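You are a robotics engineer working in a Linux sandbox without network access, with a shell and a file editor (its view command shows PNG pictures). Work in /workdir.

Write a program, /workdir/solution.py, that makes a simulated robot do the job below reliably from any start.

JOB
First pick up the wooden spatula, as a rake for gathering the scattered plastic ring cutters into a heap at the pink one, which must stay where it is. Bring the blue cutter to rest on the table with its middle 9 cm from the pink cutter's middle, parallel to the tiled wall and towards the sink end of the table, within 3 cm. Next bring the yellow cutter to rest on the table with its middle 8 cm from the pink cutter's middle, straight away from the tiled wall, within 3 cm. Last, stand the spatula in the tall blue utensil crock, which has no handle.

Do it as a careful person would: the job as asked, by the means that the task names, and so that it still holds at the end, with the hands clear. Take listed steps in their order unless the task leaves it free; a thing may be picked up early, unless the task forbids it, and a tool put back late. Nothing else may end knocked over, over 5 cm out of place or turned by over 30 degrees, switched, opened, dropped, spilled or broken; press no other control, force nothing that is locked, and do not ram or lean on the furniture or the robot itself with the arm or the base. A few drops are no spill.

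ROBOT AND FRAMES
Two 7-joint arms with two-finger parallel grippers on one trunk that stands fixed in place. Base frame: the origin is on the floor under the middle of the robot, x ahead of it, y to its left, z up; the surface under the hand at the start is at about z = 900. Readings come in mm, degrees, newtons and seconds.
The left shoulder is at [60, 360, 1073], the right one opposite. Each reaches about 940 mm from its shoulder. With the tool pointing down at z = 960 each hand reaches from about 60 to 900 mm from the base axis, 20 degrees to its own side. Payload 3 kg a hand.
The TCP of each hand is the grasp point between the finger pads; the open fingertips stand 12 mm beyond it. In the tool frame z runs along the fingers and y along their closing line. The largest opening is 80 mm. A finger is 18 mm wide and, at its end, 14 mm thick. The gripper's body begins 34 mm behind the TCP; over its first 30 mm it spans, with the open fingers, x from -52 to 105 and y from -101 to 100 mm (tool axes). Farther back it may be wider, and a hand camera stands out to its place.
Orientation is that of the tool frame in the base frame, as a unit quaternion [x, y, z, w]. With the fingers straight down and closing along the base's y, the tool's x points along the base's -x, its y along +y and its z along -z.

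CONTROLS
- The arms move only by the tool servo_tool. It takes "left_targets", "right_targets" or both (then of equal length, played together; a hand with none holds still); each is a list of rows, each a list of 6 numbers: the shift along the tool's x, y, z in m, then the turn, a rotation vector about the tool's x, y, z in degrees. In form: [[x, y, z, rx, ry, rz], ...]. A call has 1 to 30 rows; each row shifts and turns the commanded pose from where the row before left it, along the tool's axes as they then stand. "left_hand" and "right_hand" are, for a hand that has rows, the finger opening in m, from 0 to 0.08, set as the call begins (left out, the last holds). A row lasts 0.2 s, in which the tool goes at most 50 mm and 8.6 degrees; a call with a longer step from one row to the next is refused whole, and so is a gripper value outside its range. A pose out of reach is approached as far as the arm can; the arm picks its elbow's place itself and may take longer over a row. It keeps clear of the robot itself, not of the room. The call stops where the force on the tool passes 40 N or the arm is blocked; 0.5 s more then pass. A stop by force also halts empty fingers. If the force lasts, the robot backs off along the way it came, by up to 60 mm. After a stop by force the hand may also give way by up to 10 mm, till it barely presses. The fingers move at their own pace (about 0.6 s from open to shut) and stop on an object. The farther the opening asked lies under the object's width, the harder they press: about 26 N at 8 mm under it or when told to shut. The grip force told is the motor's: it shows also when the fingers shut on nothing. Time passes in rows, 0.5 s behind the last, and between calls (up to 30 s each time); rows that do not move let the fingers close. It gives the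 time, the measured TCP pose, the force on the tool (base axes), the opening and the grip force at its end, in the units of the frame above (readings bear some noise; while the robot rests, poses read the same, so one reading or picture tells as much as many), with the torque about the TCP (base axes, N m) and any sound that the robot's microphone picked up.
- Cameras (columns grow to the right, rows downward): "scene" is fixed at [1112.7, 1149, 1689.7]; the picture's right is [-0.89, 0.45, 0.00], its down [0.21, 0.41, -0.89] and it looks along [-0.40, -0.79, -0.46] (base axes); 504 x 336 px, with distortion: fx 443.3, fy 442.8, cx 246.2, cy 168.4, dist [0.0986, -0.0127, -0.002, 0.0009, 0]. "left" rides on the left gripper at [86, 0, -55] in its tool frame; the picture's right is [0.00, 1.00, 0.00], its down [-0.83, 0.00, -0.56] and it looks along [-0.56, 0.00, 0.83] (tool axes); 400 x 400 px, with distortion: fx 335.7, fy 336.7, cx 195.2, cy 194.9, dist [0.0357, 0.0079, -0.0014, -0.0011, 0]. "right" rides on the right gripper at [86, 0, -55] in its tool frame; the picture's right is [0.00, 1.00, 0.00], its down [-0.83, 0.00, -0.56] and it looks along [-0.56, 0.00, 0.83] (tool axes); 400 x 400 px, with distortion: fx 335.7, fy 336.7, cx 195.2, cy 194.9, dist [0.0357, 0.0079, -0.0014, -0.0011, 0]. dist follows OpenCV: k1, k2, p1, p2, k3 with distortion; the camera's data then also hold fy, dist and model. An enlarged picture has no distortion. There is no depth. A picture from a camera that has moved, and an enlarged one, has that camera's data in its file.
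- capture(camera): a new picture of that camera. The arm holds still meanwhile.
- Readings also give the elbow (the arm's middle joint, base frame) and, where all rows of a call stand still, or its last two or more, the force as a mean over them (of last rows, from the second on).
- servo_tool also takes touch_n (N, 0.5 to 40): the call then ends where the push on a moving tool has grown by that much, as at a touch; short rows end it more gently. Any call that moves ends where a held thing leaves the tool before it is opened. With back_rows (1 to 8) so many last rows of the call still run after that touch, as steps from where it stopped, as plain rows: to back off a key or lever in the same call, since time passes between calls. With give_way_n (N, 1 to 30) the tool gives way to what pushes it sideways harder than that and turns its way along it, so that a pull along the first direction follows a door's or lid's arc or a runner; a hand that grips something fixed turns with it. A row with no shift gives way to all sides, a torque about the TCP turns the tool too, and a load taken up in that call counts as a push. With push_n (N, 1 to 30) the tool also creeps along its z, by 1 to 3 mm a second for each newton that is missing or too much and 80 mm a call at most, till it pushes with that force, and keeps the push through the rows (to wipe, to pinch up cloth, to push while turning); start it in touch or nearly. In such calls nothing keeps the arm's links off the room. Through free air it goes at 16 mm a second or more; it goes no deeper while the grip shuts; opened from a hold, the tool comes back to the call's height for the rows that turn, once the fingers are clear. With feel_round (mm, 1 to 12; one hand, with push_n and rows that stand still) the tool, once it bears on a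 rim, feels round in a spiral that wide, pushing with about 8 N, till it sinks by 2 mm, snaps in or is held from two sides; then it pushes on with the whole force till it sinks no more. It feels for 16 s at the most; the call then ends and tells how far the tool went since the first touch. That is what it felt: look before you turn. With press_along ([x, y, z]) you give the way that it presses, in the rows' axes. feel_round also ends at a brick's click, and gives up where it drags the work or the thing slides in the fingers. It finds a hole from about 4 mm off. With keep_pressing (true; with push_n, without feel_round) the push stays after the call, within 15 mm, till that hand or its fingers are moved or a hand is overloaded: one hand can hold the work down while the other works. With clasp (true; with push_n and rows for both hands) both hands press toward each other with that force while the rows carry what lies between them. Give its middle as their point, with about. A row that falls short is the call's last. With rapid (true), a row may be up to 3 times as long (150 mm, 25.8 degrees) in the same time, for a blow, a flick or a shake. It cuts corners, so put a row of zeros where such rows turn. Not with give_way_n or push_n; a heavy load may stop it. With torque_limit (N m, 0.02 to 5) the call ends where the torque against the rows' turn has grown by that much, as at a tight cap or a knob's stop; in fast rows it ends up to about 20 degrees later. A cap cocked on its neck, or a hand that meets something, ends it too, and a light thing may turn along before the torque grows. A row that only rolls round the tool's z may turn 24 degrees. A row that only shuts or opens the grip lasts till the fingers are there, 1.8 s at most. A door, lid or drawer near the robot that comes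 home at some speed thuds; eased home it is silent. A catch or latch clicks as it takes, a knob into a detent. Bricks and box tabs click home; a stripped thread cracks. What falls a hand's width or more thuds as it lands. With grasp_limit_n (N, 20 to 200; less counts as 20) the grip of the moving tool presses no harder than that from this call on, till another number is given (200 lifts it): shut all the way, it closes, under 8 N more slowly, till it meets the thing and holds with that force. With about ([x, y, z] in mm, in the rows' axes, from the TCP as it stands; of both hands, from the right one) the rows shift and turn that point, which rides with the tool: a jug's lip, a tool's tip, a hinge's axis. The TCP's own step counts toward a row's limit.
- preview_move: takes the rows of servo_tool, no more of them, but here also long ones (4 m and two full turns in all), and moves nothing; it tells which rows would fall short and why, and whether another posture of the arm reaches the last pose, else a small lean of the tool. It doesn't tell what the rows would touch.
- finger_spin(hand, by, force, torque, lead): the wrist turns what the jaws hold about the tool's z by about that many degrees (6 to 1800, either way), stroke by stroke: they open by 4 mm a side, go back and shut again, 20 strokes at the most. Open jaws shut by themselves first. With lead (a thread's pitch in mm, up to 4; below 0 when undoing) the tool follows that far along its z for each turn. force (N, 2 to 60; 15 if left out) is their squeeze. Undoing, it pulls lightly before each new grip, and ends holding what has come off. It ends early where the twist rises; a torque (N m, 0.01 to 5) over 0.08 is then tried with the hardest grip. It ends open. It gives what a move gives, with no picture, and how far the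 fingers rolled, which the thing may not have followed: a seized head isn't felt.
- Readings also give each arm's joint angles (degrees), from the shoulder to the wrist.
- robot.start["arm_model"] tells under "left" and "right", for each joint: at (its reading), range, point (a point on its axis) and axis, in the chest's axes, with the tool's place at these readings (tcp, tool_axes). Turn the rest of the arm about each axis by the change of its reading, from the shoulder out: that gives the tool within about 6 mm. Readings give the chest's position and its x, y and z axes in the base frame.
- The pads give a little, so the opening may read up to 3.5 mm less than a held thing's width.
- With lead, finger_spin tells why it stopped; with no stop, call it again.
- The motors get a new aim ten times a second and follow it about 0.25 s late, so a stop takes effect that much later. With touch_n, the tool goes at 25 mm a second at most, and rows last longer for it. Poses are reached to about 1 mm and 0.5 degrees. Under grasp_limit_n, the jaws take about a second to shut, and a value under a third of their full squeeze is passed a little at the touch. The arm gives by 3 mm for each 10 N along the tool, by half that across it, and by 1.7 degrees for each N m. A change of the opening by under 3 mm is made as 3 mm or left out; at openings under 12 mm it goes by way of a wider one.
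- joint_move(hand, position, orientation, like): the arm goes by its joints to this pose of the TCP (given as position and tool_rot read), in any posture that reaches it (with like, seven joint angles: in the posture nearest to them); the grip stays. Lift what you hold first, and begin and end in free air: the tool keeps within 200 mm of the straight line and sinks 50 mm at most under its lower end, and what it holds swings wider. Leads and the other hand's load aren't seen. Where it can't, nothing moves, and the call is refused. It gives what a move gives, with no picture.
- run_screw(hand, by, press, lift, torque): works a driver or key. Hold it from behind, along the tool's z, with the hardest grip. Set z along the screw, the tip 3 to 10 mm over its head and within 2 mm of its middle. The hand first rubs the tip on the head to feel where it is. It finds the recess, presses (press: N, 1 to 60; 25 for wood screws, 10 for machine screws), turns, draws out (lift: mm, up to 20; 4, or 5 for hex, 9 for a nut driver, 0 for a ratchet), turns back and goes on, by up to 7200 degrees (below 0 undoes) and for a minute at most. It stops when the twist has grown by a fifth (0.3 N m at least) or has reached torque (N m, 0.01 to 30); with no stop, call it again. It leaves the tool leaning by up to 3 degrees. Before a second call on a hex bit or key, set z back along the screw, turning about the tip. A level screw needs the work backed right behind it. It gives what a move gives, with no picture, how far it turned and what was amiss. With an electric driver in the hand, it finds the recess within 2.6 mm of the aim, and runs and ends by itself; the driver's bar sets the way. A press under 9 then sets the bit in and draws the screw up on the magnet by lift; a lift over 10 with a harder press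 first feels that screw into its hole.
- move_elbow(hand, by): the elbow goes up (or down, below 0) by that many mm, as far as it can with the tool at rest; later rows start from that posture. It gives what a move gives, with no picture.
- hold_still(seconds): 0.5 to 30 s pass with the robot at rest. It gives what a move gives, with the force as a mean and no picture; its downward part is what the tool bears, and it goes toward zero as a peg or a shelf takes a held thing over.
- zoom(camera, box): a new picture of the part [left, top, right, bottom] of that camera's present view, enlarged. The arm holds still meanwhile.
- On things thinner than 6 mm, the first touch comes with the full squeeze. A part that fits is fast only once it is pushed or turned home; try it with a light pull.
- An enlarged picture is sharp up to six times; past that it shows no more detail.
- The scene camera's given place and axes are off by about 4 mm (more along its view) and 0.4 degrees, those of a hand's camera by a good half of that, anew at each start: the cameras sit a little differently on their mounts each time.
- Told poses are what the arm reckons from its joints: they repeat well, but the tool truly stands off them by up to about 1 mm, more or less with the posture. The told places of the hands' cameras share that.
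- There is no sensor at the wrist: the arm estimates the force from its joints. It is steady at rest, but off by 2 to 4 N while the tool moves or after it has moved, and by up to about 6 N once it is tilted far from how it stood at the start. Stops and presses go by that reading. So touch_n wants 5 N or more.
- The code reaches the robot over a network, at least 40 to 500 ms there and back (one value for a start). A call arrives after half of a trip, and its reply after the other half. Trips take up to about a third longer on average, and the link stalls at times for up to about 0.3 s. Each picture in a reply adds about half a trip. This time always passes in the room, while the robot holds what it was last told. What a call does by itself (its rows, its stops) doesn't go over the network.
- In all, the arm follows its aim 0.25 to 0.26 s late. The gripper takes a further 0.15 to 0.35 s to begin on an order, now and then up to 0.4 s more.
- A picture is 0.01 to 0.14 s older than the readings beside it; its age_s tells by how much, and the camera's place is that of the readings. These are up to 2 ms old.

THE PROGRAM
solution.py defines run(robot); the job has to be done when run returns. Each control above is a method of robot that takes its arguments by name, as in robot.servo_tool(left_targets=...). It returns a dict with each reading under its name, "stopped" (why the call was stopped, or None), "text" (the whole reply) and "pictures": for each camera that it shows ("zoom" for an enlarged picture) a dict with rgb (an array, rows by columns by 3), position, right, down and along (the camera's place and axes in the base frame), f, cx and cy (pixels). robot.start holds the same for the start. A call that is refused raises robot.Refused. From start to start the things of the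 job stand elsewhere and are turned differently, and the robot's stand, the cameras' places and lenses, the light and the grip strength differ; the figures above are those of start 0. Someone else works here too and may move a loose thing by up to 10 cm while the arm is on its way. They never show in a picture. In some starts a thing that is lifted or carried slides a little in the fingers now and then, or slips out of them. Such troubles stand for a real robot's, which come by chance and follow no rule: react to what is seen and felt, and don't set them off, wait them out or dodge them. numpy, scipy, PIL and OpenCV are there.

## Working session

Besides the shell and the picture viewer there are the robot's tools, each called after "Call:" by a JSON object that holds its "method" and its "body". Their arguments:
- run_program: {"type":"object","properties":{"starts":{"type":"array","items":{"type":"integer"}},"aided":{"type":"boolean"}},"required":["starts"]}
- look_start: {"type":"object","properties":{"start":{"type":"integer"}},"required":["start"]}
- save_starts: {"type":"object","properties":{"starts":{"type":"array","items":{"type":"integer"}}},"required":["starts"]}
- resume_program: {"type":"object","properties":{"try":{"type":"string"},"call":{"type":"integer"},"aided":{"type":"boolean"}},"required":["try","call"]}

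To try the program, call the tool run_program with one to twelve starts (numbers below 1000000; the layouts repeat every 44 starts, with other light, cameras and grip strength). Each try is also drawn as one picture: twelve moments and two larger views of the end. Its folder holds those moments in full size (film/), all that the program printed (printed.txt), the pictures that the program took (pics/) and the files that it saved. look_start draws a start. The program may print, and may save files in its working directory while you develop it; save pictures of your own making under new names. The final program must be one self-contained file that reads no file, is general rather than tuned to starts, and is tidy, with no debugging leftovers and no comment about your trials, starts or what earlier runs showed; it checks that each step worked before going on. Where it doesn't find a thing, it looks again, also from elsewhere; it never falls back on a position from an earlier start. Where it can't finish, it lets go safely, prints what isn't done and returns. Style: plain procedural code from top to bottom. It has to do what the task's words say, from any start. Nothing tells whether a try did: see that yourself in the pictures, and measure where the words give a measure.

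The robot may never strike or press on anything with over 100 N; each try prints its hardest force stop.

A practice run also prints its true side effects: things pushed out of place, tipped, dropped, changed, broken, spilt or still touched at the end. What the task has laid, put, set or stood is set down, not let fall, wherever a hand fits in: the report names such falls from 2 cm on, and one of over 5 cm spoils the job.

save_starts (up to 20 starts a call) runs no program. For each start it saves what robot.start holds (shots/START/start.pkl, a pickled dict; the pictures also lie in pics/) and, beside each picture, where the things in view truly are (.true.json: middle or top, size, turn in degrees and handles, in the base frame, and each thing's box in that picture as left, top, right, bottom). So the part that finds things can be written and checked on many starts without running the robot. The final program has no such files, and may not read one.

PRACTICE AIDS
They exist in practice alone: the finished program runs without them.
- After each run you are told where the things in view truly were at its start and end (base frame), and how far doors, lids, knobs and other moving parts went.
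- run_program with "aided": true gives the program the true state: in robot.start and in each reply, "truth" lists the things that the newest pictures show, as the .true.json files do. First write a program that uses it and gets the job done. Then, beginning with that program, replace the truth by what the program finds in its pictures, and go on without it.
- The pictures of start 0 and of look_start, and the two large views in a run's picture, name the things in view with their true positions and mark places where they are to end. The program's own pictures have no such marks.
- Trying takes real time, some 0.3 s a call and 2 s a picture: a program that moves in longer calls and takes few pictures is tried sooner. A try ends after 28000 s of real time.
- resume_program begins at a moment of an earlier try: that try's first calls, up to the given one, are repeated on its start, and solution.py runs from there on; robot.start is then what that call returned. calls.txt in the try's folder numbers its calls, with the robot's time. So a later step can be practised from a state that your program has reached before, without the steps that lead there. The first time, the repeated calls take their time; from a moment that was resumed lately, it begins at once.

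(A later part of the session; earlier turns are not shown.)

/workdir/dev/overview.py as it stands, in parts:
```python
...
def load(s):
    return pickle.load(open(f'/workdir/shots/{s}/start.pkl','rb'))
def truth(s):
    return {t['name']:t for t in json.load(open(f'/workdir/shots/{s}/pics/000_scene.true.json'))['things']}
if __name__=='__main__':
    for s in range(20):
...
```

Call:
{"method": "run_program", "body": {"starts": [1], "aided": true}}

```text
start 1: the program crashed; ended at 4 s after 8 calls; force stops 0; side effects: none; picture: runs/003_start1/film.png
truly, at the start (base frame, mm): wooden spatula middle [621.0, 214.0, 906.0], turned 49.0 degrees; round dough cutter middle [404.0, -101.0, 917.0], turned -126.0 degrees; table right end top [834.0, -353.0, 900.0], turned -135.0 degrees; small dough cutter middle [492.0, -283.0, 917.0], turned -159.0 degrees; table front strip top [986.0, 428.0, 900.0], turned -135.0 degrees; utensil crock middle [910.0, 263.0, 980.0], turned 170.0 degrees
truly, at the end (base frame, mm): wooden spatula middle [621.0, 214.0, 906.0], turned 49.0 degrees; round dough cutter middle [404.0, -101.0, 917.0], turned -126.0 degrees; table right end top [834.0, -353.0, 900.0], turned -135.0 degrees; small dough cutter middle [492.0, -283.0, 917.0], turned -159.0 degrees; table front strip top [986.0, 428.0, 900.0], turned -135.0 degrees; utensil crock middle [910.0, 263.0, 980.0], turned 170.0 degrees; large dough cutter middle [674.0, -101.0, 917.0], turned -135.0 degrees
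, -22.3]
left_elbow: [311.9, 270.8, 1260.9]
right_position: [574.0, -293.4, 1321.2]
right_tool_rot: [0.0, 1.0, 0.0, 0.0]
right_contact_force: [0.7, 1.5, -1.4]
right_ft_torque: [-0.15, 0.08, 0.08]
right_gripper_width: 79.9
right_grip_force: 0.1
right_joint angles: [4.6, -3.8, 2.7, 85.9, 0.2, 97.9, 7.2]
right_elbow: [121.1, -350.9, 1393.9]
left joints allow a turn about the tool's z of: [190.0, -150.0]
chest position: [-0.0, -0.1, 1073.1]
chest axes: [[1.0, 0.0, 0.0], [0.0, 1.0, 0.0], [0.0, 0.0, 1.0]] [] [ 651.59715018  187.40230313 1142.31234381]
taken
[13.220197827931088, 12.283500430586201, 373.2201978279311, 372.2835004305862] 1.12 times; it has an f, cx and cy of its own {'position': array([ 621.9,  214.6, 1235.3]), 'right': array([0.6567, 0.7542, 0.0023]), 'down': array([ 0.7541, -0.6567,  0.007 ]), 'along': array([ 0.0067, -0.0029, -1.    ]), 'f': 377.0, 'cx': 201.8, 'cy': 202.3, 'age_s': 0.109, 'rgb': (400, 400, 3)} ['stopped', 'text', '1.12 times; it has an f, cx and cy of its own', 'truth', 'pictures']
[225.09960231617038, 122.19528964095556, 365.0996023161704, 262.1952896409556] 2.87 times; it has an f, cx and cy of its own {'position': array([ 621.9,  214.6, 1235.4]), 'right': array([0.6567, 0.7542, 0.0023]), 'down': array([ 0.7541, -0.6567,  0.007 ]), 'along': array([ 0.0068, -0.0029, -1.    ]), 'f': 963.6, 'cx': -84.9, 'cy': 207.3, 'age_s': 0.116, 'rgb': (400, 400, 3)} ['stopped', 'text', '2.87 times; it has an f, cx and cy of its own', 'truth', 'pictures']
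[21.199466240627515, 122.37183358621485, 161.19946624062752, 262.37183358621485] 2.87 times; it has an f, cx and cy of its own {'position': array([ 621.9,  214.7, 1235.4]), 'right': array([0.6566, 0.7542, 0.0023]), 'down': array([ 0.7542, -0.6566,  0.007 ]), 'along': array([ 0.0068, -0.0029, -1.    ]), 'f': 964.2, 'cx': 495.5, 'cy': 206.8, 'age_s': 0.099, 'rgb': (400, 400, 3)} ['stopped', 'text', '2.87 times; it has an f, cx and cy of its own', 'truth', 'pictures']
Traceback (most recent call last):
  File "solution.py", line 52, in run
    p,R=pose(r,'left')
        ~~~~^^^^^^^^^^
  File "solution.py", line 5, in pose
    return np.array(r[hand+'_position'], float), Rot.from_quat(r[hand+'_tool_rot']).as_matrix()
                    ~^^^^^^^^^^^^^^^^^^
KeyError: 'left_position'
```

```bash
cd /workdir; ls runs/003_start1 runs/003_start1/pics; cat runs/003_start1/calls.txt; head -c 3500 runs/003_start1/printed.txt
```

```text
runs/003_start1:
calls.txt
film
film.png
pics
printed.txt
solution.py

runs/003_start1/pics:
000_left.json
000_left.png
000_right.json
000_right.png
000_scene.json
000_scene.png
001_zoom.json
001_zoom.png
002_zoom.json
002_zoom.png
003_zoom.json
003_zoom.png
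005_left.json
005_left.png
006_zoom.json
006_zoom.png
007_zoom.json
007_zoom.png
008_zoom.json
008_zoom.png
1 0.1 s zoom
2 0.2 s zoom
3 0.4 s zoom
4 3.4 s servo_tool
5 3.5 s capture
6 3.6 s zoom
7 3.7 s zoom
8 3.9 s zoom
[{'name': 'wooden spatula', 'centre': [621.0, 214.0, 906.0], 'size': [297.0, 57.0, 11.0], 'yaw': 49.0, 'tilt': 2, 'foot_top_z': [899.0, 912.0], 'handles': [[580.0, 168.0, 906.0]]}, {'name': 'round dough cutter', 'centre': [404.0, -101.0, 917.0], 'size': [61.0, 61.0, 34.0], 'yaw': -126.0, 'tilt': 0, 'foot_top_z': [900.0, 934.0]}, {'name': 'table right end', 'top': [834.0, -353.0, 900.0], 'size': [540.0, 640.0], 'yaw': -135.0}, {'name': 'small dough cutter', 'centre': [492.0, -283.0, 917.0], 'size': [47.0, 47.0, 34.0], 'yaw': -159.0, 'tilt': 0, 'foot_top_z': [900.0, 934.0]}, {'name': 'table front strip', 'top': [986.0, 428.0, 900.0], 'size': [1800.0, 240.0], 'yaw': -135.0}, {'name': 'utensil crock', 'centre': [910.0, 263.0, 980.0], 'size': [125.0, 122.0, 160.0], 'yaw': 170.0, 'tilt': 0, 'foot_top_z': [900.0, 1060.0]}]
[132.00269598914406, 195.85450629314585, 272.00269598914406, 335.85450629314585] 2.41 times; it has an f, cx and cy of its own {'position': array([ 122. ,  744. , 1513.6]), 'right': array([-0.8193, -0.5734,  0.    ]), 'down': array([-0.2508,  0.3583, -0.8993]), 'along': array([ 0.5156, -0.7368, -0.4374]), 'f': 927.1, 'cx': 357.3, 'cy': -66.1, 'age_s': 0.115, 'rgb': (332, 504, 3)} ['stopped', 'text', '2.41 times; it has an f, cx and cy of its own', 'truth', 'pictures']
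[117.09483097625349, 250.41704840024897, 167.0948309762535, 300.417048400249] 6.72 times; it has an f, cx and cy of its own {'position': array([ 122. ,  744. , 1513.6]), 'right': array([-0.8193, -0.5734,  0.    ]), 'down': array([-0.2508,  0.3583, -0.8993]), 'along': array([ 0.5156, -0.7368, -0.4374]), 'f': 2586.4, 'cx': 942.7, 'cy': -545.5, 'age_s': 0.122, 'rgb': (332, 504, 3)} ['stopped', 'text', '6.72 times; it has an f, cx and cy of its own', 'truth', 'pictures']
[220.39789091552683, 15.606954631854308, 340.39789091552683, 135.6069546318543] 2.82 times; it has an f, cx and cy of its own {'position': array([ 122. ,  744. , 1513.6]), 'right': array([-0.8193, -0.5734,  0.    ]), 'down': array([-0.2508,  0.3583, -0.8993]), 'along': array([ 0.5156, -0.7368, -0.4374]), 'f': 1084.4, 'cx': 156.4, 'cy': 423.4, 'age_s': 0.129, 'rgb': (332, 504, 3)} ['stopped', 'text', '2.82 times; it has an f, cx and cy of its own', 'truth', 'pictures']
2.203652858734131 clock: 3.4
left_position: [651.6, 187.5, 1142.4]
left_tool_rot: [0.335, 0.896, 0.103, -0.272]
left_contact_force: [-0.5, -0.7, -2.8]
left_ft_torque: [0.32, 0.23, -0.16]
left_gripper_width: 79.9
left_grip_force: 0.0
left_joint angles: [17.1, 40.2, 7.7, 47.6, -17.3, 124.2, -22.3]
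left_elbow: [311.9, 270.8, 1260.9]
right_position: [574.0, -293.4, 1321.2]
right_tool_rot: [0.0, 1.0, 0.0, 0.0]
right_contact_force: [0.7, 1.5, -1.4]
right_ft_torque: [-0.15, 0.08, 0.08]
right_gripper_width: 79.9
right_grip_force: 0.1
right_joint angles: [4.6, -3.8, 2.7, 85.9, 0.2, 97.9, 7.2]
right_elbow: [121.1, -350.9, 1393.9]
left joints allow a turn about the tool's z of: [190.0, -150.0]
chest position: [-0.0, -0.1, 1073.1]
chest axes: [[1.0, 0.0, 0.0], [0.0, 1.0, 0.0], [0.0, 0.0, 1.0]] [] [ 651.59715018  187.40230313 1142.31234381]
taken
[13.220197827931088, 12.283500430586201, 373.2201978279311, 372.2835004305862] 1.12 times; it has an f, cx and cy of its own {'position': array([ 621.9,  214.6, 1235.3]), 'right': array([0.6567, 0.7542, 0.0023]), 'down': array([ 0.7541, -0.6567,  0.007 ]), 'along': array([ 0.0067, -0.0029, -1.    ]), 'f': 377.0, 'cx': 201.8, 'cy': 202.3, 'age_s': 0.109, 'rgb': (400, 400, 3)} ['stopped', 'text', '1.12 time
```

```bash
cd /workdir; cat > dev/mont.py <<'E'
import sys, cv2, numpy as np, os
def mont(files, out, cols=3, h=400, w=504):
    ims=[]
    for f in files:
        i=cv2.imread(f) if isinstance(f,str) else f
        s=min(h/i.shape[0], w/i.shape[1])
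        i=cv2.resize(i,None,fx=s,fy=s,interpolation=cv2.INTER_AREA if s<1 else cv2.INTER_CUBIC)
        c=np.zeros((h,w,3),np.uint8); c[:i.shape[0],:i.shape[1]]=i[:h,:w]
        if isinstance(f,str): cv2.putText(c,os.path.basename(f),(3,14),0,0.5,(255,0,255),1)
        ims.append(c)
    while len(ims)%cols: ims.append(ims[0]*0)
    cv2.imwrite(out,np.vstack([np.hstack(ims[i:i+cols]) for i in range(0,len(ims),cols)]))
if __name__=='__main__':
    mont(sys.argv[5:], sys.argv[1], int(sys.argv[2]), int(sys.argv[3]), int(sys.argv[4]))
E
python3 dev/mont.py dev/m.png 3 400 504 runs/003_start1/pics/00{1,2,3,6,7,8}_zoom.png
```

```text
(no output)
```

View /workdir/dev/m.png

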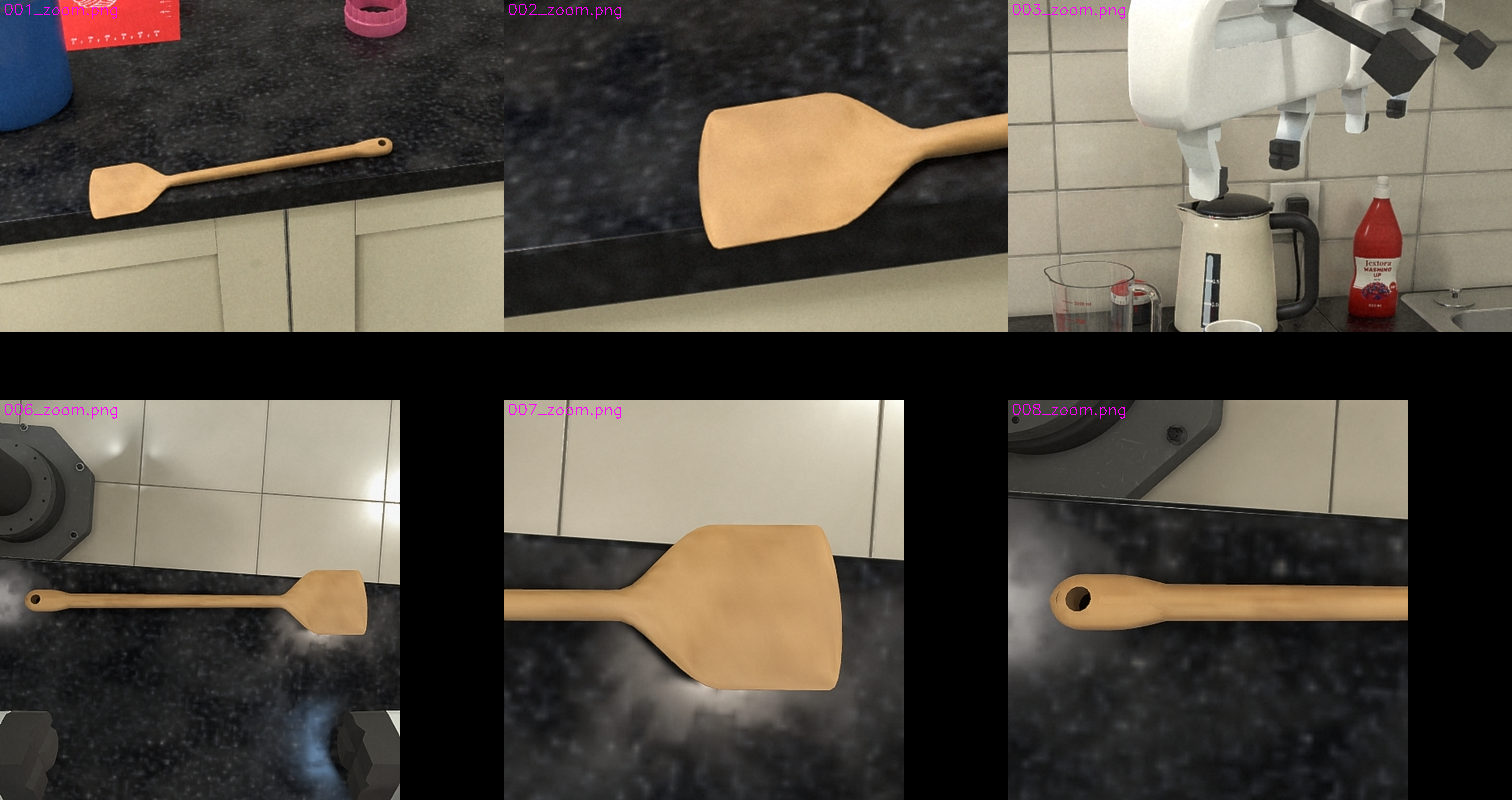

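```bash
cd /workdir; cat > dev/geo.py <<'E'
import sys; sys.path.insert(0,'/workdir/dev')
from overview import *
def rays(pic, px):
    px=np.asarray(px,float).reshape(-1,2)
    K=np.array([[pic['f'],0,pic['cx']],[0,pic.get('fy',pic['f']),pic['cy']],[0,0,1]])
    n=cv2.undistortPoints(px[:,None],K,np.array(pic.get('dist',np.zeros(5)),float))[:,0]
    return n[:,:1]*pic['right']+n[:,1:]*pic['down']+pic['along']
def plane(pic,px,z):
    d=rays(pic,px); return pic['position']+d*((z-pic['position'][2])/d[:,2:])
def blobs(pic,lo,hi):
    hsv=cv2.cvtColor(pic['rgb'],cv2.COLOR_RGB2HSV)
    m=cv2.inRange(hsv,lo,hi)
    m=cv2.morphologyEx(m,cv2.MORPH_CLOSE,np.ones((3,3)))
    n,l,st,c=cv2.connectedComponentsWithStats(m)
    i=1+np.argmax(st[1:,4])
    return st[i,:2]+st[i,2:4]/2-.5
L={}
for s in range(20):
    T=truth(s); d=load(s); pic=d['pictures']['scene']
    p=plane(pic,blobs(pic,(155,90,50),(172,255,255)),917)[0,:2]
    e=None
    if 'large dough cutter' in T:
        e=np.round(p-T['large dough cutter']['centre'][:2]); p=np.array(T['large dough cutter']['centre'][:2])
    tb=T['table right end']; a=np.radians(tb['yaw']); u=np.array([np.cos(a),np.sin(a)]); v=np.array([u[1],-u[0]])
    F=np.array([u,v]); o=np.array(tb['top'][:2])
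    g=lambda n: np.array(T[n]['centre'][:2])
    L[s]=dict(pink=p,blue=g('round dough cutter'),yellow=g('small dough cutter'),crock=g('utensil crock'),spat=g('wooden spatula'),syaw=T['wooden spatula']['yaw'],u=u,v=v,table=o)
    print(s,tb['yaw'],'pink',np.round(p),e,'in table',np.round(F@(p-o)),'blue',np.round(F@(g('round dough cutter')-p)),'yellow',np.round(F@(g('small dough cutter')-p)),'crock',np.round(F@(g('utensil crock')-p)),'spat',np.round(F@(g('wooden spatula')-p)),(T['wooden spatula']['yaw']-tb['yaw'])%360, 'ydist',round(np.linalg.norm(g('small dough cutter')-[60,360])), 'cd',round(np.linalg.norm(g('utensil crock')-[60,360])), 'mug',[np.round(F@(g(n)-o)) for n in ('mug','sponge','kettle lid') if n in T])
pickle.dump(L,open('dev/layouts.pkl','wb'))
E
python3 dev/geo.py
```

```text
0 -135.0 pink [ 593. -107.] [ 7. 16.] in table [ 46. 295.] blue [151. 232.] yellow [224.  -2.] crock [-465.  218.] spat [-74. 166.] 340.0 ydist 731 cd 707 mug [array([ 74., -21.]), array([209., -25.]), array([ 105., -226.])]
1 -135.0 pink [678. -86.] None in table [-78. 299.] blue [204. 183.] yellow [271.  -8.] crock [-411.   82.] spat [-172.  252.] 184.0 ydist 775 cd 856 mug []
2 -135.0 pink [710.  11.] None in table [-69. 296.] blue [173.  84.] yellow [257. -61.] crock [-156.   67.] spat [-127.  204.] 0.0 ydist 769 cd 738 mug []
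3 -135.0 pink [754.  34.] None in table [-168.  280.] blue [272. 168.] yellow [ 323. -130.] crock [-518.  235.] spat [-16. 198.] 219.0 ydist 854 cd 918 mug []
4 -135.0 pink [655. -20.] None in table [-59. 313.] blue [70. 89.] yellow [ 264. -139.] crock [-513.   68.] spat [-153.   24.] 111.0 ydist 836 cd 910 mug []
5 -90.0 pink [554. -75.] [-12.  42.] in table [-185.  286.] blue [216. 168.] yellow [242. -60.] crock [-573.  201.] spat [-129.  163.] 101.0 ydist 875 cd 324 mug []
6 -135.0 pink [578. -90.] None in table [ 45. 317.] blue [117. 114.] yellow [ 214. -193.] crock [-413.   59.] spat [-137.   78.] 261.0 ydist 894 cd 778 mug []
7 -90.0 pink [ 531. -190.] [-2.  6.] in table [-120.  259.] blue [ 51. 136.] yellow [202.   9.] crock [-589.  239.] spat [-173.  108.] 169.0 ydist 883 cd 235 mug []
8 -135.0 pink [612. -62.] [ 200. -673.] in table [  1. 313.] blue [ 47. 129.] yellow [ 120. -202.] crock [-408.   95.] spat [-227.   86.] 85.0 ydist 891 cd 776 mug []
9 -135.0 pink [767. -24.] None in table [-85. 280.] blue [223. 204.] yellow [259.  -7.] crock [-409.  142.] spat [-105.  220.] 160.0 ydist 780 cd 896 mug []
10 -135.0 pink [791. 141.] None in table [-218.  330.] blue [238. 187.] yellow [333. -65.] crock [-284.  184.] spat [-30. 152.] 173.0 ydist 738 cd 810 mug []
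11 -135.0 pink [786.  14.] None in table [-175.  244.] blue [214. 207.] yellow [291. -59.] crock [-267.  187.] spat [-43. 207.] 228.0 ydist 818 cd 782 mug []
12 -135.0 pink [739.  -7.] None in table [-128.  262.] blue [254. 257.] yellow [358. -25.] crock [-316.  154.] spat [ -8. 154.] 196.0 ydist 777 cd 795 mug [array([ 75., -20.]), array([209., -25.])]
13 -135.0 pink [ 566. -160.] [15. 12.] in table [103. 276.] blue [ 87. 173.] yellow [ 152. -111.] crock [-486.  151.] spat [-148.  129.] 2.0 ydist 852 cd 746 mug [array([ 74., -21.]), array([209., -25.]), array([ 105., -226.])]
14 -135.0 pink [609. -95.] [ 9. -1.] in table [ 26. 292.] blue [ 42. 244.] yellow [218.  10.] crock [-428.  100.] spat [-170.  202.] 337.0 ydist 716 cd 785 mug []
15 -135.0 pink [765.  14.] None in table [-161.  259.] blue [145. 236.] yellow [341.  50.] crock [-445.  250.] spat [-72. 216.] 271.0 ydist 698 cd 855 mug []
16 -135.0 pink [723. -16.] None in table [-59. 267.] blue [ 90. 216.] yellow [255. -40.] crock [-413.  210.] spat [-174.  199.] 321.0 ydist 777 cd 809 mug []
17 -90.0 pink [ 579. -138.] [14. 61.] in table [ 78. 261.] blue [ 52. 201.] yellow [167. -58.] crock [-612.  214.] spat [-244.  206.] 152.0 ydist 880 cd 326 mug []
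18 -135.0 pink [ 615. -144.] [-4. 22.] in table [ 57. 253.] blue [ 20. 134.] yellow [ 181. -150.] crock [-217.  103.] spat [-157.  246.] 0.0 ydist 910 cd 694 mug [array([209., -25.])]
19 -135.0 pink [717. -44.] None in table [-86. 252.] blue [ 51. 136.] yellow [225. -58.] crock [-478.  147.] spat [-198.  155.] 158.0 ydist 810 cd 892 mug []
```

```bash
cd /workdir; cat > dev/lib0.py <<'E'
import numpy as np, time
from scipy.spatial.transform import Rotation as Rot

def pose(r, hand):
    return np.array(r[hand+'_position'], float), Rot.from_quat(r[hand+'_tool_rot']).as_matrix()

def rows_to(p0, R0, p1, R1, step=40, turn=7):
    rv = Rot.from_matrix(R0.T@R1).as_rotvec()
    n = int(max(1, np.ceil(np.linalg.norm(p1-p0)/step), np.ceil(np.degrees(np.linalg.norm(rv))/turn)))
    rows=[]
    for i in range(n):
        Ri = R0@Rot.from_rotvec(rv*i/n).as_matrix()
        rows.append([*(Ri.T@(p1-p0)/n/1000), *np.degrees(rv/n)])
    return [[float(v) for v in r] for r in rows]

def down(yaw, pitch=0):
    "heading yaw; pitch>0 points the fingers along the heading"
    return Rot.from_euler('z', yaw, degrees=True).as_matrix()@np.diag([-1.,1,-1])@Rot.from_euler('y', -pitch, degrees=True).as_matrix()

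def proj(pic, P):
    d=np.array(P)-pic['position']
    z=d@pic['along']
    return np.array([pic['cx']+pic['f']*(d@pic['right'])/z, pic['cy']+pic['f']*(d@pic['down'])/z])

class B:
    def __init__(s, robot):
        s.robot=robot; s.r=robot.start; s.scene=robot.start.get('pictures',{}).get('scene')
    def go(s, hand, p1, R1=None, step=40, turn=7, **kw):
        p,R=pose(s.r,hand)
        if R1 is None: R1=R
        rows=rows_to(p,R,np.array(p1,float),R1,step,turn)
        for i in range(0,len(rows),30):
            s.r=s.robot.servo_tool(**{hand+'_targets':rows[i:i+30]},**kw)
            if s.r['stopped']: break
        p,R=pose(s.r,hand)
        print('go',hand,np.round(p1),'err',np.round(p-p1,1),round(np.degrees(Rot.from_matrix(R.T@R1).magnitude()),1),'q',s.r[hand+'_joint angles'],'F',s.r[hand+'_contact_force'],'w',s.r[hand+'_gripper_width'],s.r[hand+'_grip_force'],s.r['stopped'])
        return s.r
    def cam(s, cam):
        if cam=='scene': return s.scene
        p,R=pose(s.r,cam); pic=dict(s.robot.start['pictures'][cam])
        pic.update(position=p+R@[86,0,-55], right=R@[0,1,0], down=R@[-.83,0,-.56], along=R@[-.56,0,.83])
        return pic
    def zoom(s, cam, P, mm):
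        pic=s.cam(cam); c=proj(pic,P); h=mm*pic['f']/((np.array(P)-pic['position'])@pic['along'])
        a=1.5 if cam=='scene' else 1
        try:
            return s.robot.zoom(camera=cam, box=[float(c[0]-h*a),float(c[1]-h),float(c[0]+h*a),float(c[1]+h)])
        except s.robot.Refused as e: print('refused',e)
E
cat dev/lib0.py > solution.py; cat >> solution.py <<'E'
def run(robot):
    b=B(robot)
    T = {t['name']:t for t in robot.start['truth']}
    sc=b.scene
    s=np.array(T['wooden spatula']['centre']); yaw=T['wooden spatula']['yaw']
    # side view of the hand
    P=np.array([520,200,1100.])
    d=P-sc['position']; az=np.degrees(np.arctan2(d[1],d[0]))
    b.go('right',[350,-450,1330])
    b.go('left',P,down(az+90))
    b.zoom('scene',P+[0,0,60],110)
    b.zoom('scene',P+[0,0,10],50)
    b.go('left',P,down(az))
    b.zoom('scene',P+[0,0,60],110)
    b.zoom('scene',P+[0,0,10],50)
    e=np.array([np.cos(np.radians(yaw)),np.sin(np.radians(yaw)),0])
    G=s-e*95; G[2]=900
    R=down(yaw-180,-40)
    print(R)
    b.go('left',G+[0,0,150],down(yaw-180,0), left_hand=0.04)
    b.go('left',G+[0,0,60],R)
    b.go('left',G+[0,0,25],R)
    b.zoom('scene',G+[0,0,60],100)
    r=b.go('left',G+[0,0,5],R,step=3,touch_n=6)
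    print(r['text'])
    b.zoom('scene',G+[0,0,30],50)
    p,_=pose(r,'left')
    b.go('left',p+[0,0,2],R)
    r=b.r=robot.servo_tool(left_targets=[[0]*6]*5,left_hand=0.0)
    print(r['text'])
    b.zoom('scene',G+[0,0,30],50)
    robot.capture(camera='left')
    r=b.go('left',p+[0,0,100],R,step=15)
    z=b.zoom('scene',s+[0,0,100],130)
    print([t for t in z['truth'] if 'spat' in t['name']])
    r=b.r=robot.hold_still(seconds=10)
    z=b.zoom('scene',s+[0,0,100],130)
    print([t for t in z['truth'] if 'spat' in t['name']])
    robot.capture(camera='left')
E
```

```text
(no output)
```

Call:
{"method": "run_program", "body": {"starts": [1], "aided": true}}

```text
start 1: the program ran to its end; ended at 31 s after 22 calls; force stops 0; side effects: wooden spatula is still touched; picture: runs/004_start1/film.png
truly, at the start (base frame, mm): wooden spatula middle [621.0, 214.0, 906.0], turned 49.0 degrees; round dough cutter middle [404.0, -101.0, 917.0], turned -126.0 degrees; table right end top [834.0, -353.0, 900.0], turned -135.0 degrees; small dough cutter middle [492.0, -283.0, 917.0], turned -159.0 degrees; table front strip top [986.0, 428.0, 900.0], turned -135.0 degrees; utensil crock middle [910.0, 263.0, 980.0], turned 170.0 degrees
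truly, at the end (base frame, mm): wooden spatula middle [621.0, 215.0, 1003.0], turned 49.0 degrees; round dough cutter middle [404.0, -101.0, 917.0], turned -126.0 degrees; table right end top [834.0, -353.0, 900.0], turned -135.0 degrees; small dough cutter middle [492.0, -283.0, 917.0], turned -159.0 degrees; table front strip top [986.0, 428.0, 900.0], turned -135.0 degrees; utensil crock middle [910.0, 263.0, 980.0], turned 170.0 degrees; large dough cutter middle [674.0, -101.0, 917.0], turned -135.0 degrees
truly, parts that move: pan cupboard door turns from 0 (shut) to 108 (open) degrees: 0 at the start, 0 to 0 on the way, 0 at the end
se now lies on the row's line, as far along as the tool got
clock: 15.1
left_position: [558.5, 142.4, 915.2]
left_tool_rot: [0.856, 0.389, 0.31, -0.142]
left_contact_force: [-0.2, -2.4, -0.5]
left_ft_torque: [0.28, -0.03, 0.53]
left_gripper_width: 40.0
left_grip_force: 0.1
left_joint angles: [27.8, 13.6, 4.6, 128.8, -59.3, 49.0, -53.7]
left_elbow: [192.9, 282.0, 1361.1]
right_position: [349.9, -450.2, 1329.2]
right_tool_rot: [0.0, 1.0, 0.0, 0.0]
right_contact_force: [1.9, -0.7, -1.2]
right_ft_torque: [0.04, 0.23, 0.1]
right_gripper_width: 79.9
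right_grip_force: 0.0
right_joint angles: [-1.8, -40.6, -8.6, 116.6, -5.7, 103.6, -9.7]
right_elbow: [-84.1, -368.0, 1366.0]
left joints allow a turn about the tool's z of: [150.0, -170.0]
chest position: [-0.0, -0.1, 1073.1]
chest axes: [[1.0, 0.0, 0.0], [0.0, 1.0, 0.0], [0.0, 0.0, 1.0]]
stopped in row 6 (left hand): the force on the tool changed by as much as was asked; the commanded pose now lies on the row's line, as far along as the tool got
go left [558. 142. 917.] err [ 0.   0.  -0.1] 0.2 q [27.7, 13.3, 4.6, 128.9, -59.1, 49.1, -54.0] F [-0.4, -2.0, -0.8] w 40.0 0.0 None
clock: 18.2
left_position: [558.5, 142.4, 917.0]
left_tool_rot: [0.856, 0.389, 0.311, -0.143]
left_contact_force: [-0.3, -2.0, -0.9]
left_mean force: [-0.38, -1.89, -0.92]
left_ft_torque: [0.27, -0.05, 0.43]
left_gripper_width: 11.2
left_grip_force: 35.9
left_joint angles: [27.7, 13.3, 4.6, 128.9, -59.1, 49.1, -54.0]
left_elbow: [191.9, 283.1, 1361.9]
right_position: [349.9, -450.3, 1329.2]
right_tool_rot: [0.0, 1.0, 0.0, 0.0]
right_contact_force: [1.9, -0.8, -1.3]
right_mean force: [1.91, -0.74, -1.31]
right_ft_torque: [0.05, 0.23, 0.09]
right_gripper_width: 79.9
right_grip_force: 0.0
right_joint angles: [-1.8, -40.6, -8.6, 116.6, -5.7, 103.6, -9.7]
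right_elbow: [-84.1, -368.0, 1366.0]
left joints allow a turn about the tool's z of: [150.0, -170.0]
chest position: [-0.0, -0.1, 1073.1]
chest axes: [[1.0, 0.0, 0.0], [0.0, 1.0, 0.0], [0.0, 0.0, 1.0]]
go left [ 558.  142. 1015.] err [ 0.2  0.7 -0.2] 0.2 q [27.3, 2.8, 6.2, 127.8, -50.7, 56.1, -65.1] F [0.7, -1.7, -0.9] w 11.2 36.2 None
[{'name': 'wooden spatula', 'centre': [621.0, 215.0, 1004.0], 'size': [297.0, 57.0, 11.0], 'yaw': 49.0, 'tilt': 2, 'foot_top_z': [997.0, 1011.0], 'handles': [[580.0, 168.0, 1004.0]]}]
[{'name': 'wooden spatula', 'centre': [621.0, 215.0, 1003.0], 'size': [297.0, 57.0, 11.0], 'yaw': 49.0, 'tilt': 2, 'foot_top_z': [997.0, 1010.0], 'handles': [[580.0, 168.0, 1003.0]]}]
```

```bash
cd /workdir; grep -E "^go|^\[\{" runs/004_start1/printed.txt; ls runs/004_start1/pics/*.png; python3 dev/mont.py dev/m.png 3 336 504 $(ls runs/004_start1/pics/*.png | tail -n +4)
```

```text
go right [ 350 -450 1330] err [-0.4 -0.4 -1.1] 0.2 q [-1.8, -40.8, -8.7, 116.8, -5.7, 103.5, -9.8] F [1.5, 0.2, -1.2] w 79.9 0.1 None
go left [ 520.  200. 1100.] err [ 0.1 -0.4  0.6] 0.1 q [8.2, -11.7, 10.4, 127.1, 2.2, 64.4, 53.6] F [0.2, -1.9, -1.9] w 79.9 0.1 None
go left [ 520.  200. 1100.] err [ 0.  -0.7 -0.1] 0.3 q [15.8, -11.6, 3.2, 127.2, 0.9, 64.3, -35.4] F [-0.7, -0.5, -1.4] w 79.9 0.1 None
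go left [ 559.  142. 1050.] err [0.3 0.3 1. ] 0.4 q [20.7, 0.6, 2.7, 120.9, 0.2, 58.6, -107.4] F [-0.2, 0.6, 0.0] w 40.0 0.0 None
go left [559. 142. 960.] err [ 0.2 -0.3 -0.7] 0.5 q [27.8, 8.4, 5.1, 129.1, -56.1, 51.7, -58.3] F [0.5, -1.2, -0.9] w 40.0 0.1 None
go left [559. 142. 925.] err [-0.9  0.5 -0.1] 0.1 q [27.8, 12.3, 4.7, 129.1, -58.6, 49.5, -54.7] F [-0.9, -1.2, -1.2] w 40.0 0.2 None
go left [559. 142. 905.] err [-0.2  0.1 10.2] 0.2 q [27.8, 13.6, 4.6, 128.8, -59.3, 49.0, -53.7] F [-0.2, -2.4, -0.5] w 40.0 0.1 stopped in row 6 (left hand): the force on the tool changed by as much as was asked; the commanded pose now lies on the row's line, as far along as the tool got
go left [558. 142. 917.] err [ 0.   0.  -0.1] 0.2 q [27.7, 13.3, 4.6, 128.9, -59.1, 49.1, -54.0] F [-0.4, -2.0, -0.8] w 40.0 0.0 None
go left [ 558.  142. 1015.] err [ 0.2  0.7 -0.2] 0.2 q [27.3, 2.8, 6.2, 127.8, -50.7, 56.1, -65.1] F [0.7, -1.7, -0.9] w 11.2 36.2 None
[{'name': 'wooden spatula', 'centre': [621.0, 215.0, 1004.0], 'size': [297.0, 57.0, 11.0], 'yaw': 49.0, 'tilt': 2, 'foot_top_z': [997.0, 1011.0], 'handles': [[580.0, 168.0, 1004.0]]}]
[{'name': 'wooden spatula', 'centre': [621.0, 215.0, 1003.0], 'size': [297.0, 57.0, 11.0], 'yaw': 49.0, 'tilt': 2, 'foot_top_z': [997.0, 1010.0], 'handles': [[580.0, 168.0, 1003.0]]}]
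runs/004_start1/pics/000_left.png
runs/004_start1/pics/000_right.png
runs/004_start1/pics/000_scene.png
runs/004_start1/pics/003_zoom.png
runs/004_start1/pics/004_zoom.png
runs/004_start1/pics/007_zoom.png
runs/004_start1/pics/008_zoom.png
runs/004_start1/pics/013_zoom.png
runs/004_start1/pics/015_zoom.png
runs/004_start1/pics/018_zoom.png
runs/004_start1/pics/020_left.png
runs/004_start1/pics/022_zoom.png
runs/004_start1/pics/025_zoom.png
runs/004_start1/pics/026_left.png
```

View /workdir/dev/m.png

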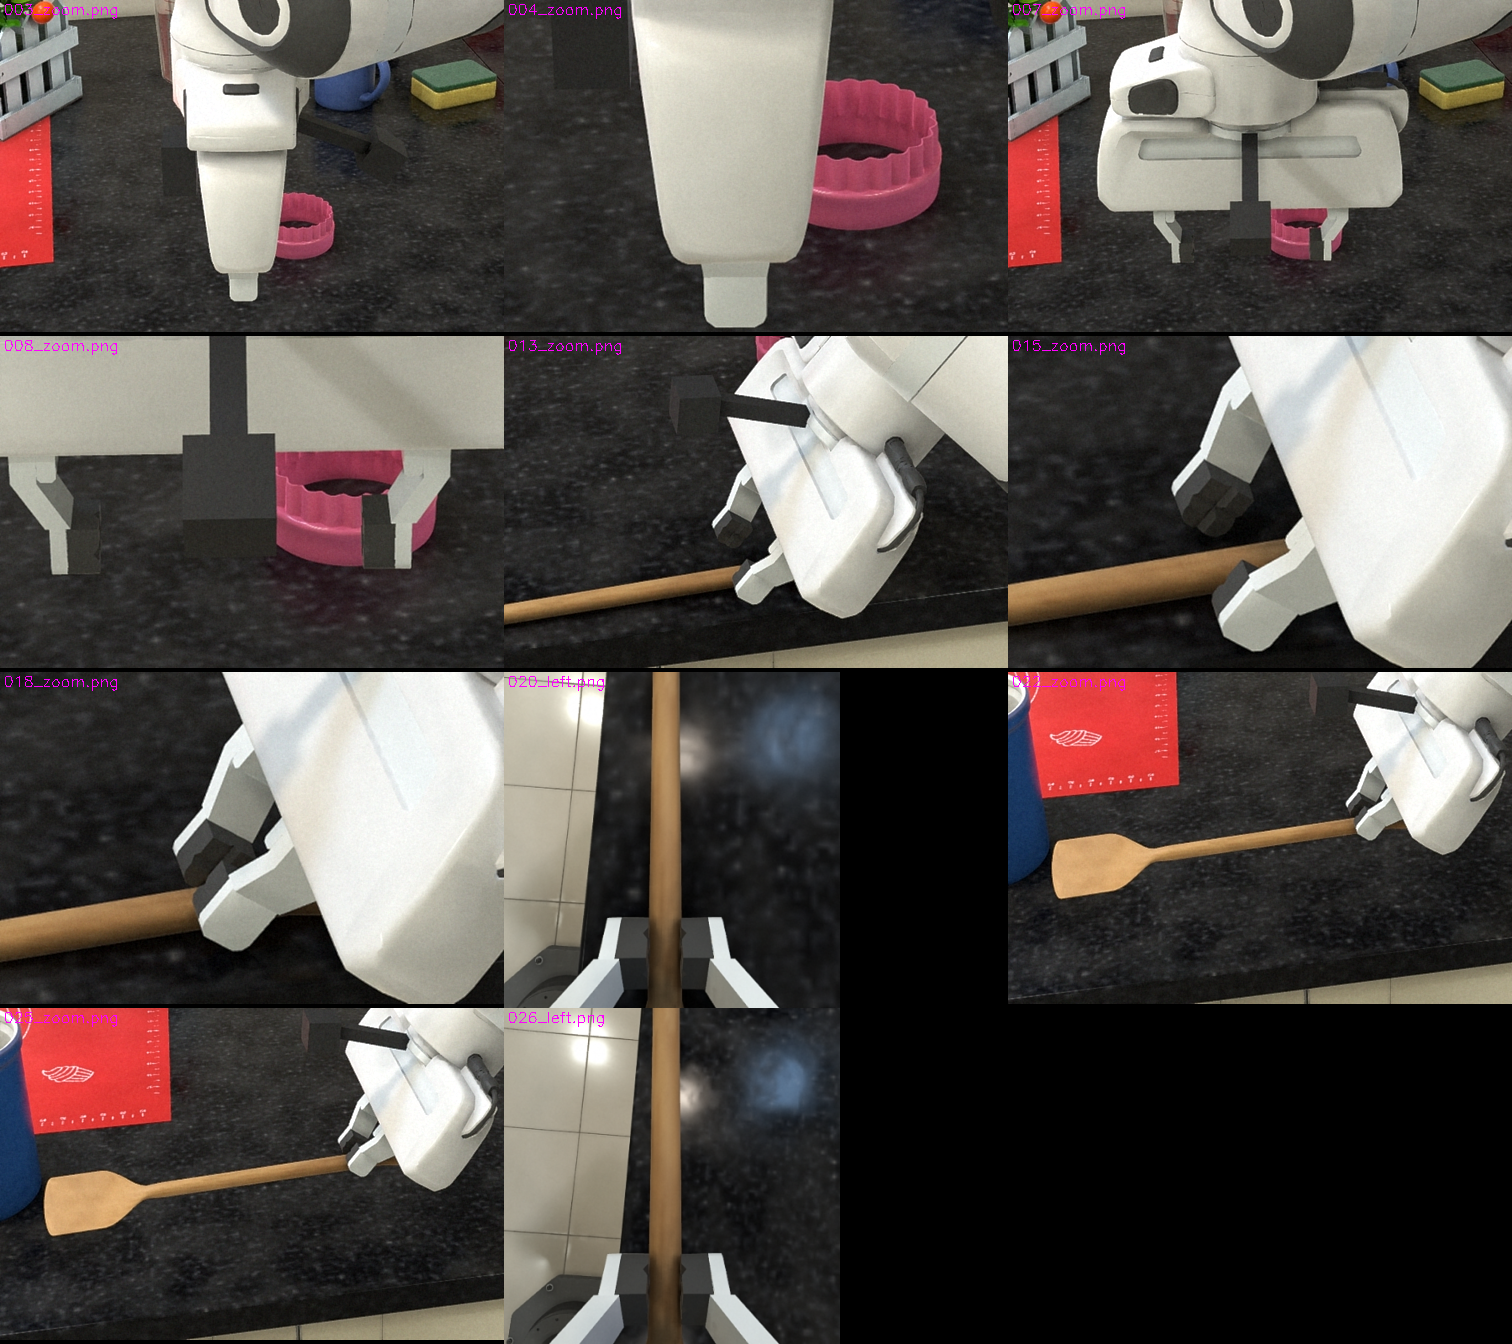

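```bash
cd /workdir; cat > dev/kin.py <<'E'
import numpy as np, pickle, time
from scipy.spatial.transform import Rotation as Rot
def turn(axis, deg):
    return Rot.from_rotvec(np.multiply.outer(np.radians(deg), axis)).as_matrix()
def attitude(heading, pitch=0, roll=0):
    return turn([0,0,1],heading)@turn([1,0,0],roll)@turn([0,1,0],180-pitch)
def forward(m, q):
    n=len(q); R=np.tile(np.eye(3),(n,1,1)); t=np.tile(m['chest'],(n,1)); P=[];A=[]
    for j in range(7):
        c,a=m['point'][j],m['axis'][j]
        P.append(R@c+t); A.append(R@a)
        R=R@turn(a,q[:,j]-m['at'][j]); t=P[-1]-R@c
    return R@m['tcp']+t, R@m['tool_axes'].T, np.stack(P,1), np.stack(A,1)
def inverse(m,p,R,q,iters=40):
    q=np.array(np.broadcast_to(q,(len(p),7)),float)
    lo,hi=m['range'].T
    for it in range(iters):
        p0,R0,P,A=forward(m,q)
        e=np.hstack([(p-p0)/300,Rot.from_matrix(R@R0.transpose(0,2,1)).as_rotvec(),-0.05*np.radians(q[:,2:3])])
        J=np.concatenate([np.cross(A,p0[:,None]-P)/300,A,np.tile(0.05*np.eye(7)[:,2:3],(len(q),1,1))],2)
        d=np.degrees(np.linalg.solve(J@J.transpose(0,2,1)+2e-3*np.eye(7),J@e[...,None])[...,0])
        q+=d/np.maximum(1,np.abs(d).max(1,keepdims=True)/20)
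        q[:,6]=(q[:,6]+45+180)%360-180-45
        q[:,:6]=np.clip(q[:,:6],[-160,-95,-160,30,-155,10],[160,95,160,168,155,175])
    return q,np.linalg.norm(e[:,:6],axis=1)*300
def model(st,hand):
    m={k:np.array(v,float) for k,v in st['arm_model'][hand].items()}
    m['axis']/=np.linalg.norm(m['axis'],axis=1,keepdims=True)
    m['chest']=np.array(st['chest position'])
    return m
if __name__=='__main__':
    np.set_printoptions(precision=0,suppress=True,linewidth=200)
    st=pickle.load(open('shots/1/start.pkl','rb')); m=model(st,'left')
    q=np.array([[27.8, 13.6, 4.6, 128.8, -59.3, 49.0, -53.7],[17.1, 40.2, 7.7, 47.6, -17.3, 124.2, -22.3]])
    print(forward(m,q)[0], 'want 558.5 142.4 915.2; 651.6 187.5 1142.4')
    L=pickle.load(open('dev/layouts.pkl','rb'))
    seed=[10,10,0,90,0,90,10]
    E=np.array([.766,0,.643]); G=np.array([-7,0,8.4])
    for s,l in L.items():
        e=np.array([np.cos(np.radians(l['syaw'])),np.sin(np.radians(l['syaw']))])
        p=np.array([[*(l['spat']-95*e),z] for z in (917,1000)]); R=np.array([attitude(l['syaw']-180,-40)]*2)
        q,err=inverse(m,p,R,seed)
        print(s,'pick',q[0],err.round(0))
    def paddle(tip,n,side,lean):
        az=np.degrees(np.arctan2(n[1],n[0]))
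        R=attitude(az if side>0 else az+180, 50+side*lean)
        return np.array([*tip,908])-R@(G+243*E),R
    for s,l in L.items():
        u,v=l['u'],l['v']
        gb=l['pink']+90*u; gy=l['pink']+80*v; way=l['pink']+190*u+85*v
        o=f'{s:2d} '
        for name,a,b,r in (('B',l['blue'],gb,30),('Y1',l['yellow'],way,24),('Y2',way,gy,24)):
            n=(b-a)/np.linalg.norm(b-a); C=[(sd,ln) for sd in (1,-1) for ln in (-25,-20,-10,0,10,20,30,40,50)]
            PR=[paddle(t,n,sd,ln) for sd,ln in C for t in (a-n*(r+20-min(ln,0)*.5),b-n*r)]
            q,err=inverse(m,np.array([x[0] for x in PR]),np.array([x[1] for x in PR]),seed)
            ok=((err<2)&(q[:,3]>35)&(q[:,5]<170)&(q[:,6]>-200)&(q[:,6]<110)).reshape(-1,2).all(1)
            o+=f' {name} '+''.join('#' if k else '.' for k in ok[:9])+'|'+''.join('#' if k else '.' for k in ok[9:])
        c=l['crock']; az=np.degrees(np.arctan2(c[1]-360,c[0]-60)); o+='  crock'
        for da in (0,-30,30,-60,60,-90,90):
            n=np.array([np.cos(np.radians(az+da)),np.sin(np.radians(az+da))])
            PR=[]
            for ln in (-10,0,10,20):
                p,R=paddle(c+n*ln*1.2,n,1,ln); PR+=[(p,R),(p-(R@E)*180,R)]
            q,err=inverse(m,np.array([x[0] for x in PR]),np.array([x[1] for x in PR]),seed)
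            ok=((err<2)&(q[:,3]>35)&(q[:,5]<170)&(q[:,6]>-200)&(q[:,6]<110)).reshape(-1,2).all(1)
            o+=' '+''.join('#' if k else '.' for k in ok)
        print(o)
E
time python3 dev/kin.py
```

```text
[[ 558.  142.  915.]
 [ 651.  187. 1143.]] want 558.5 142.4 915.2; 651.6 187.5 1142.4
0 pick [17. 39.  0. 84. 25. 89. 34.] [0. 0.]
1 pick [ 32.  13.   0. 129. -58.  48. -54.] [0. 0.]
2 pick [-4. 52. -0. 63. 25. 97. 37.] [0. 0.]
3 pick [ 36.  34.   0.  94. -35.  77. -44.] [0. 0.]
4 pick [ 31.  24.  -3. 116. 106.  10.  79.] [79. 74.]
5 pick [ 63.  -8.   0. 157. -68.  42. -49.] [0. 0.]
6 pick [  29.   95. -160.   78. -155.  168.  -57.] [521. 566.]
7 pick [ 62.  35.   0.  91. -24.  87. -31.] [0. 0.]
8 pick [ 12.  17.   0. 126.  81.  24.  69.] [0. 0.]
9 pick [ 22.  13.  -0. 131. -78.  29. -64.] [0. 0.]
10 pick [ 19.  16.  -0. 127. -71.  35. -64.] [0. 0.]
11 pick [ 32.  46.   0.  73. -32.  87. -45.] [0. 0.]
12 pick [ 42.  30.   0. 102. -43.  66. -52.] [0. 0.]
13 pick [14. 37.  0. 89. 35. 78. 46.] [0. 0.]
14 pick [  8.  49.   0.  67.  19. 100.  27.] [0. 0.]
15 pick [ 23.  87.  -5.  30. -15. 138. -31.] [306. 630.]
16 pick [  4.  95. 160.  85. 155. 165.  65.] [647. 563.]
17 pick [ 64.   8.   0. 134. -34.  68. -33.] [0. 0.]
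18 pick [ 6. 31.  0. 99. 30. 80. 37.] [0. 0.]
19 pick [ 19.  20.  -0. 121. -76.  26. -71.] [0. 0.]
 0  B #####....|.....#### Y1 .........|#...##... Y2 .........|#########  crock #... #### ###. #### ###. .... ....
 1  B #####....|......### Y1 .........|#####.... Y2 ###......|..#######  crock .#.. ..## ..## .... .... .... ....
 2  B #####....|.....#### Y1 .........|#####.... Y2 ###......|..#######  crock #... #### ###. .### .##. .... ....
 3  B ####.....|......### Y1 .........|####..... Y2 ###......|....#####  crock .... ..## ..## .... .... .... ....
 4  B #######..|......... Y1 .........|#..#..... Y2 ##.......|#########  crock .... ..## ..## .... .... .... ....
 5  B ##.......|..#####.. Y1 .........|..#...... Y2 .........|######...  crock .... #... #... #### ##.. #### ....
 6  B #####....|.....#### Y1 .........|......... Y2 .........|#########  crock .... .### .##. ..## ..## .... ....
 7  B .####....|......### Y1 .........|.##...... Y2 .........|####.....  crock .... .... .... #### ##.. #### ....
 8  B #######..|......... Y1 .........|..#...... Y2 #........|#########  crock .... .### .##. ..## ..## .... ....
 9  B #####....|......### Y1 .........|#####.... Y2 ####.....|.....####  crock .... ..## ..## .... .... .... ....
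10  B #####....|.....#### Y1 .........|######... Y2 ####.....|....#####  crock .#.. .### .##. ..## ..## .... ....
11  B #####....|......### Y1 .........|####..... Y2 ####.....|.....####  crock .... .### .##. ..## ..## .... ....
12  B #####....|......### Y1 .........|#####.... Y2 ###......|...######  crock .#.. .### .##. ..## ..## .... ....
13  B ###......|......### Y1 .........|..##..... Y2 .........|#########  crock #... #### ###. .### .##. .... ....
14  B ###......|.....##.. Y1 .........|#...##... Y2 #........|#########  crock .... .### .##. ..## ..## .... ....
15  B ###......|......### Y1 .........|########. Y2 ####.....|....#####  crock .#.. ..## ..## .... .... .... ....
16  B ###..#...|......##. Y1 .........|#####.... Y2 ###......|...######  crock .#.. .### .##. ..## ..## .... ....
17  B #####....|......### Y1 .........|##....... Y2 .........|####.....  crock .... #... #... #### ##.. #### ....
18  B #########|......... Y1 .........|..#...... Y2 #........|#########  crock #... #### ###. #### ###. .... ....
19  B #########|......... Y1 .........|#..##.... Y2 ###......|...######  crock .... ..## ..## .... .... .... ....
real	0m5.800s
user	0m5.798s
sys	0m0.140s
```

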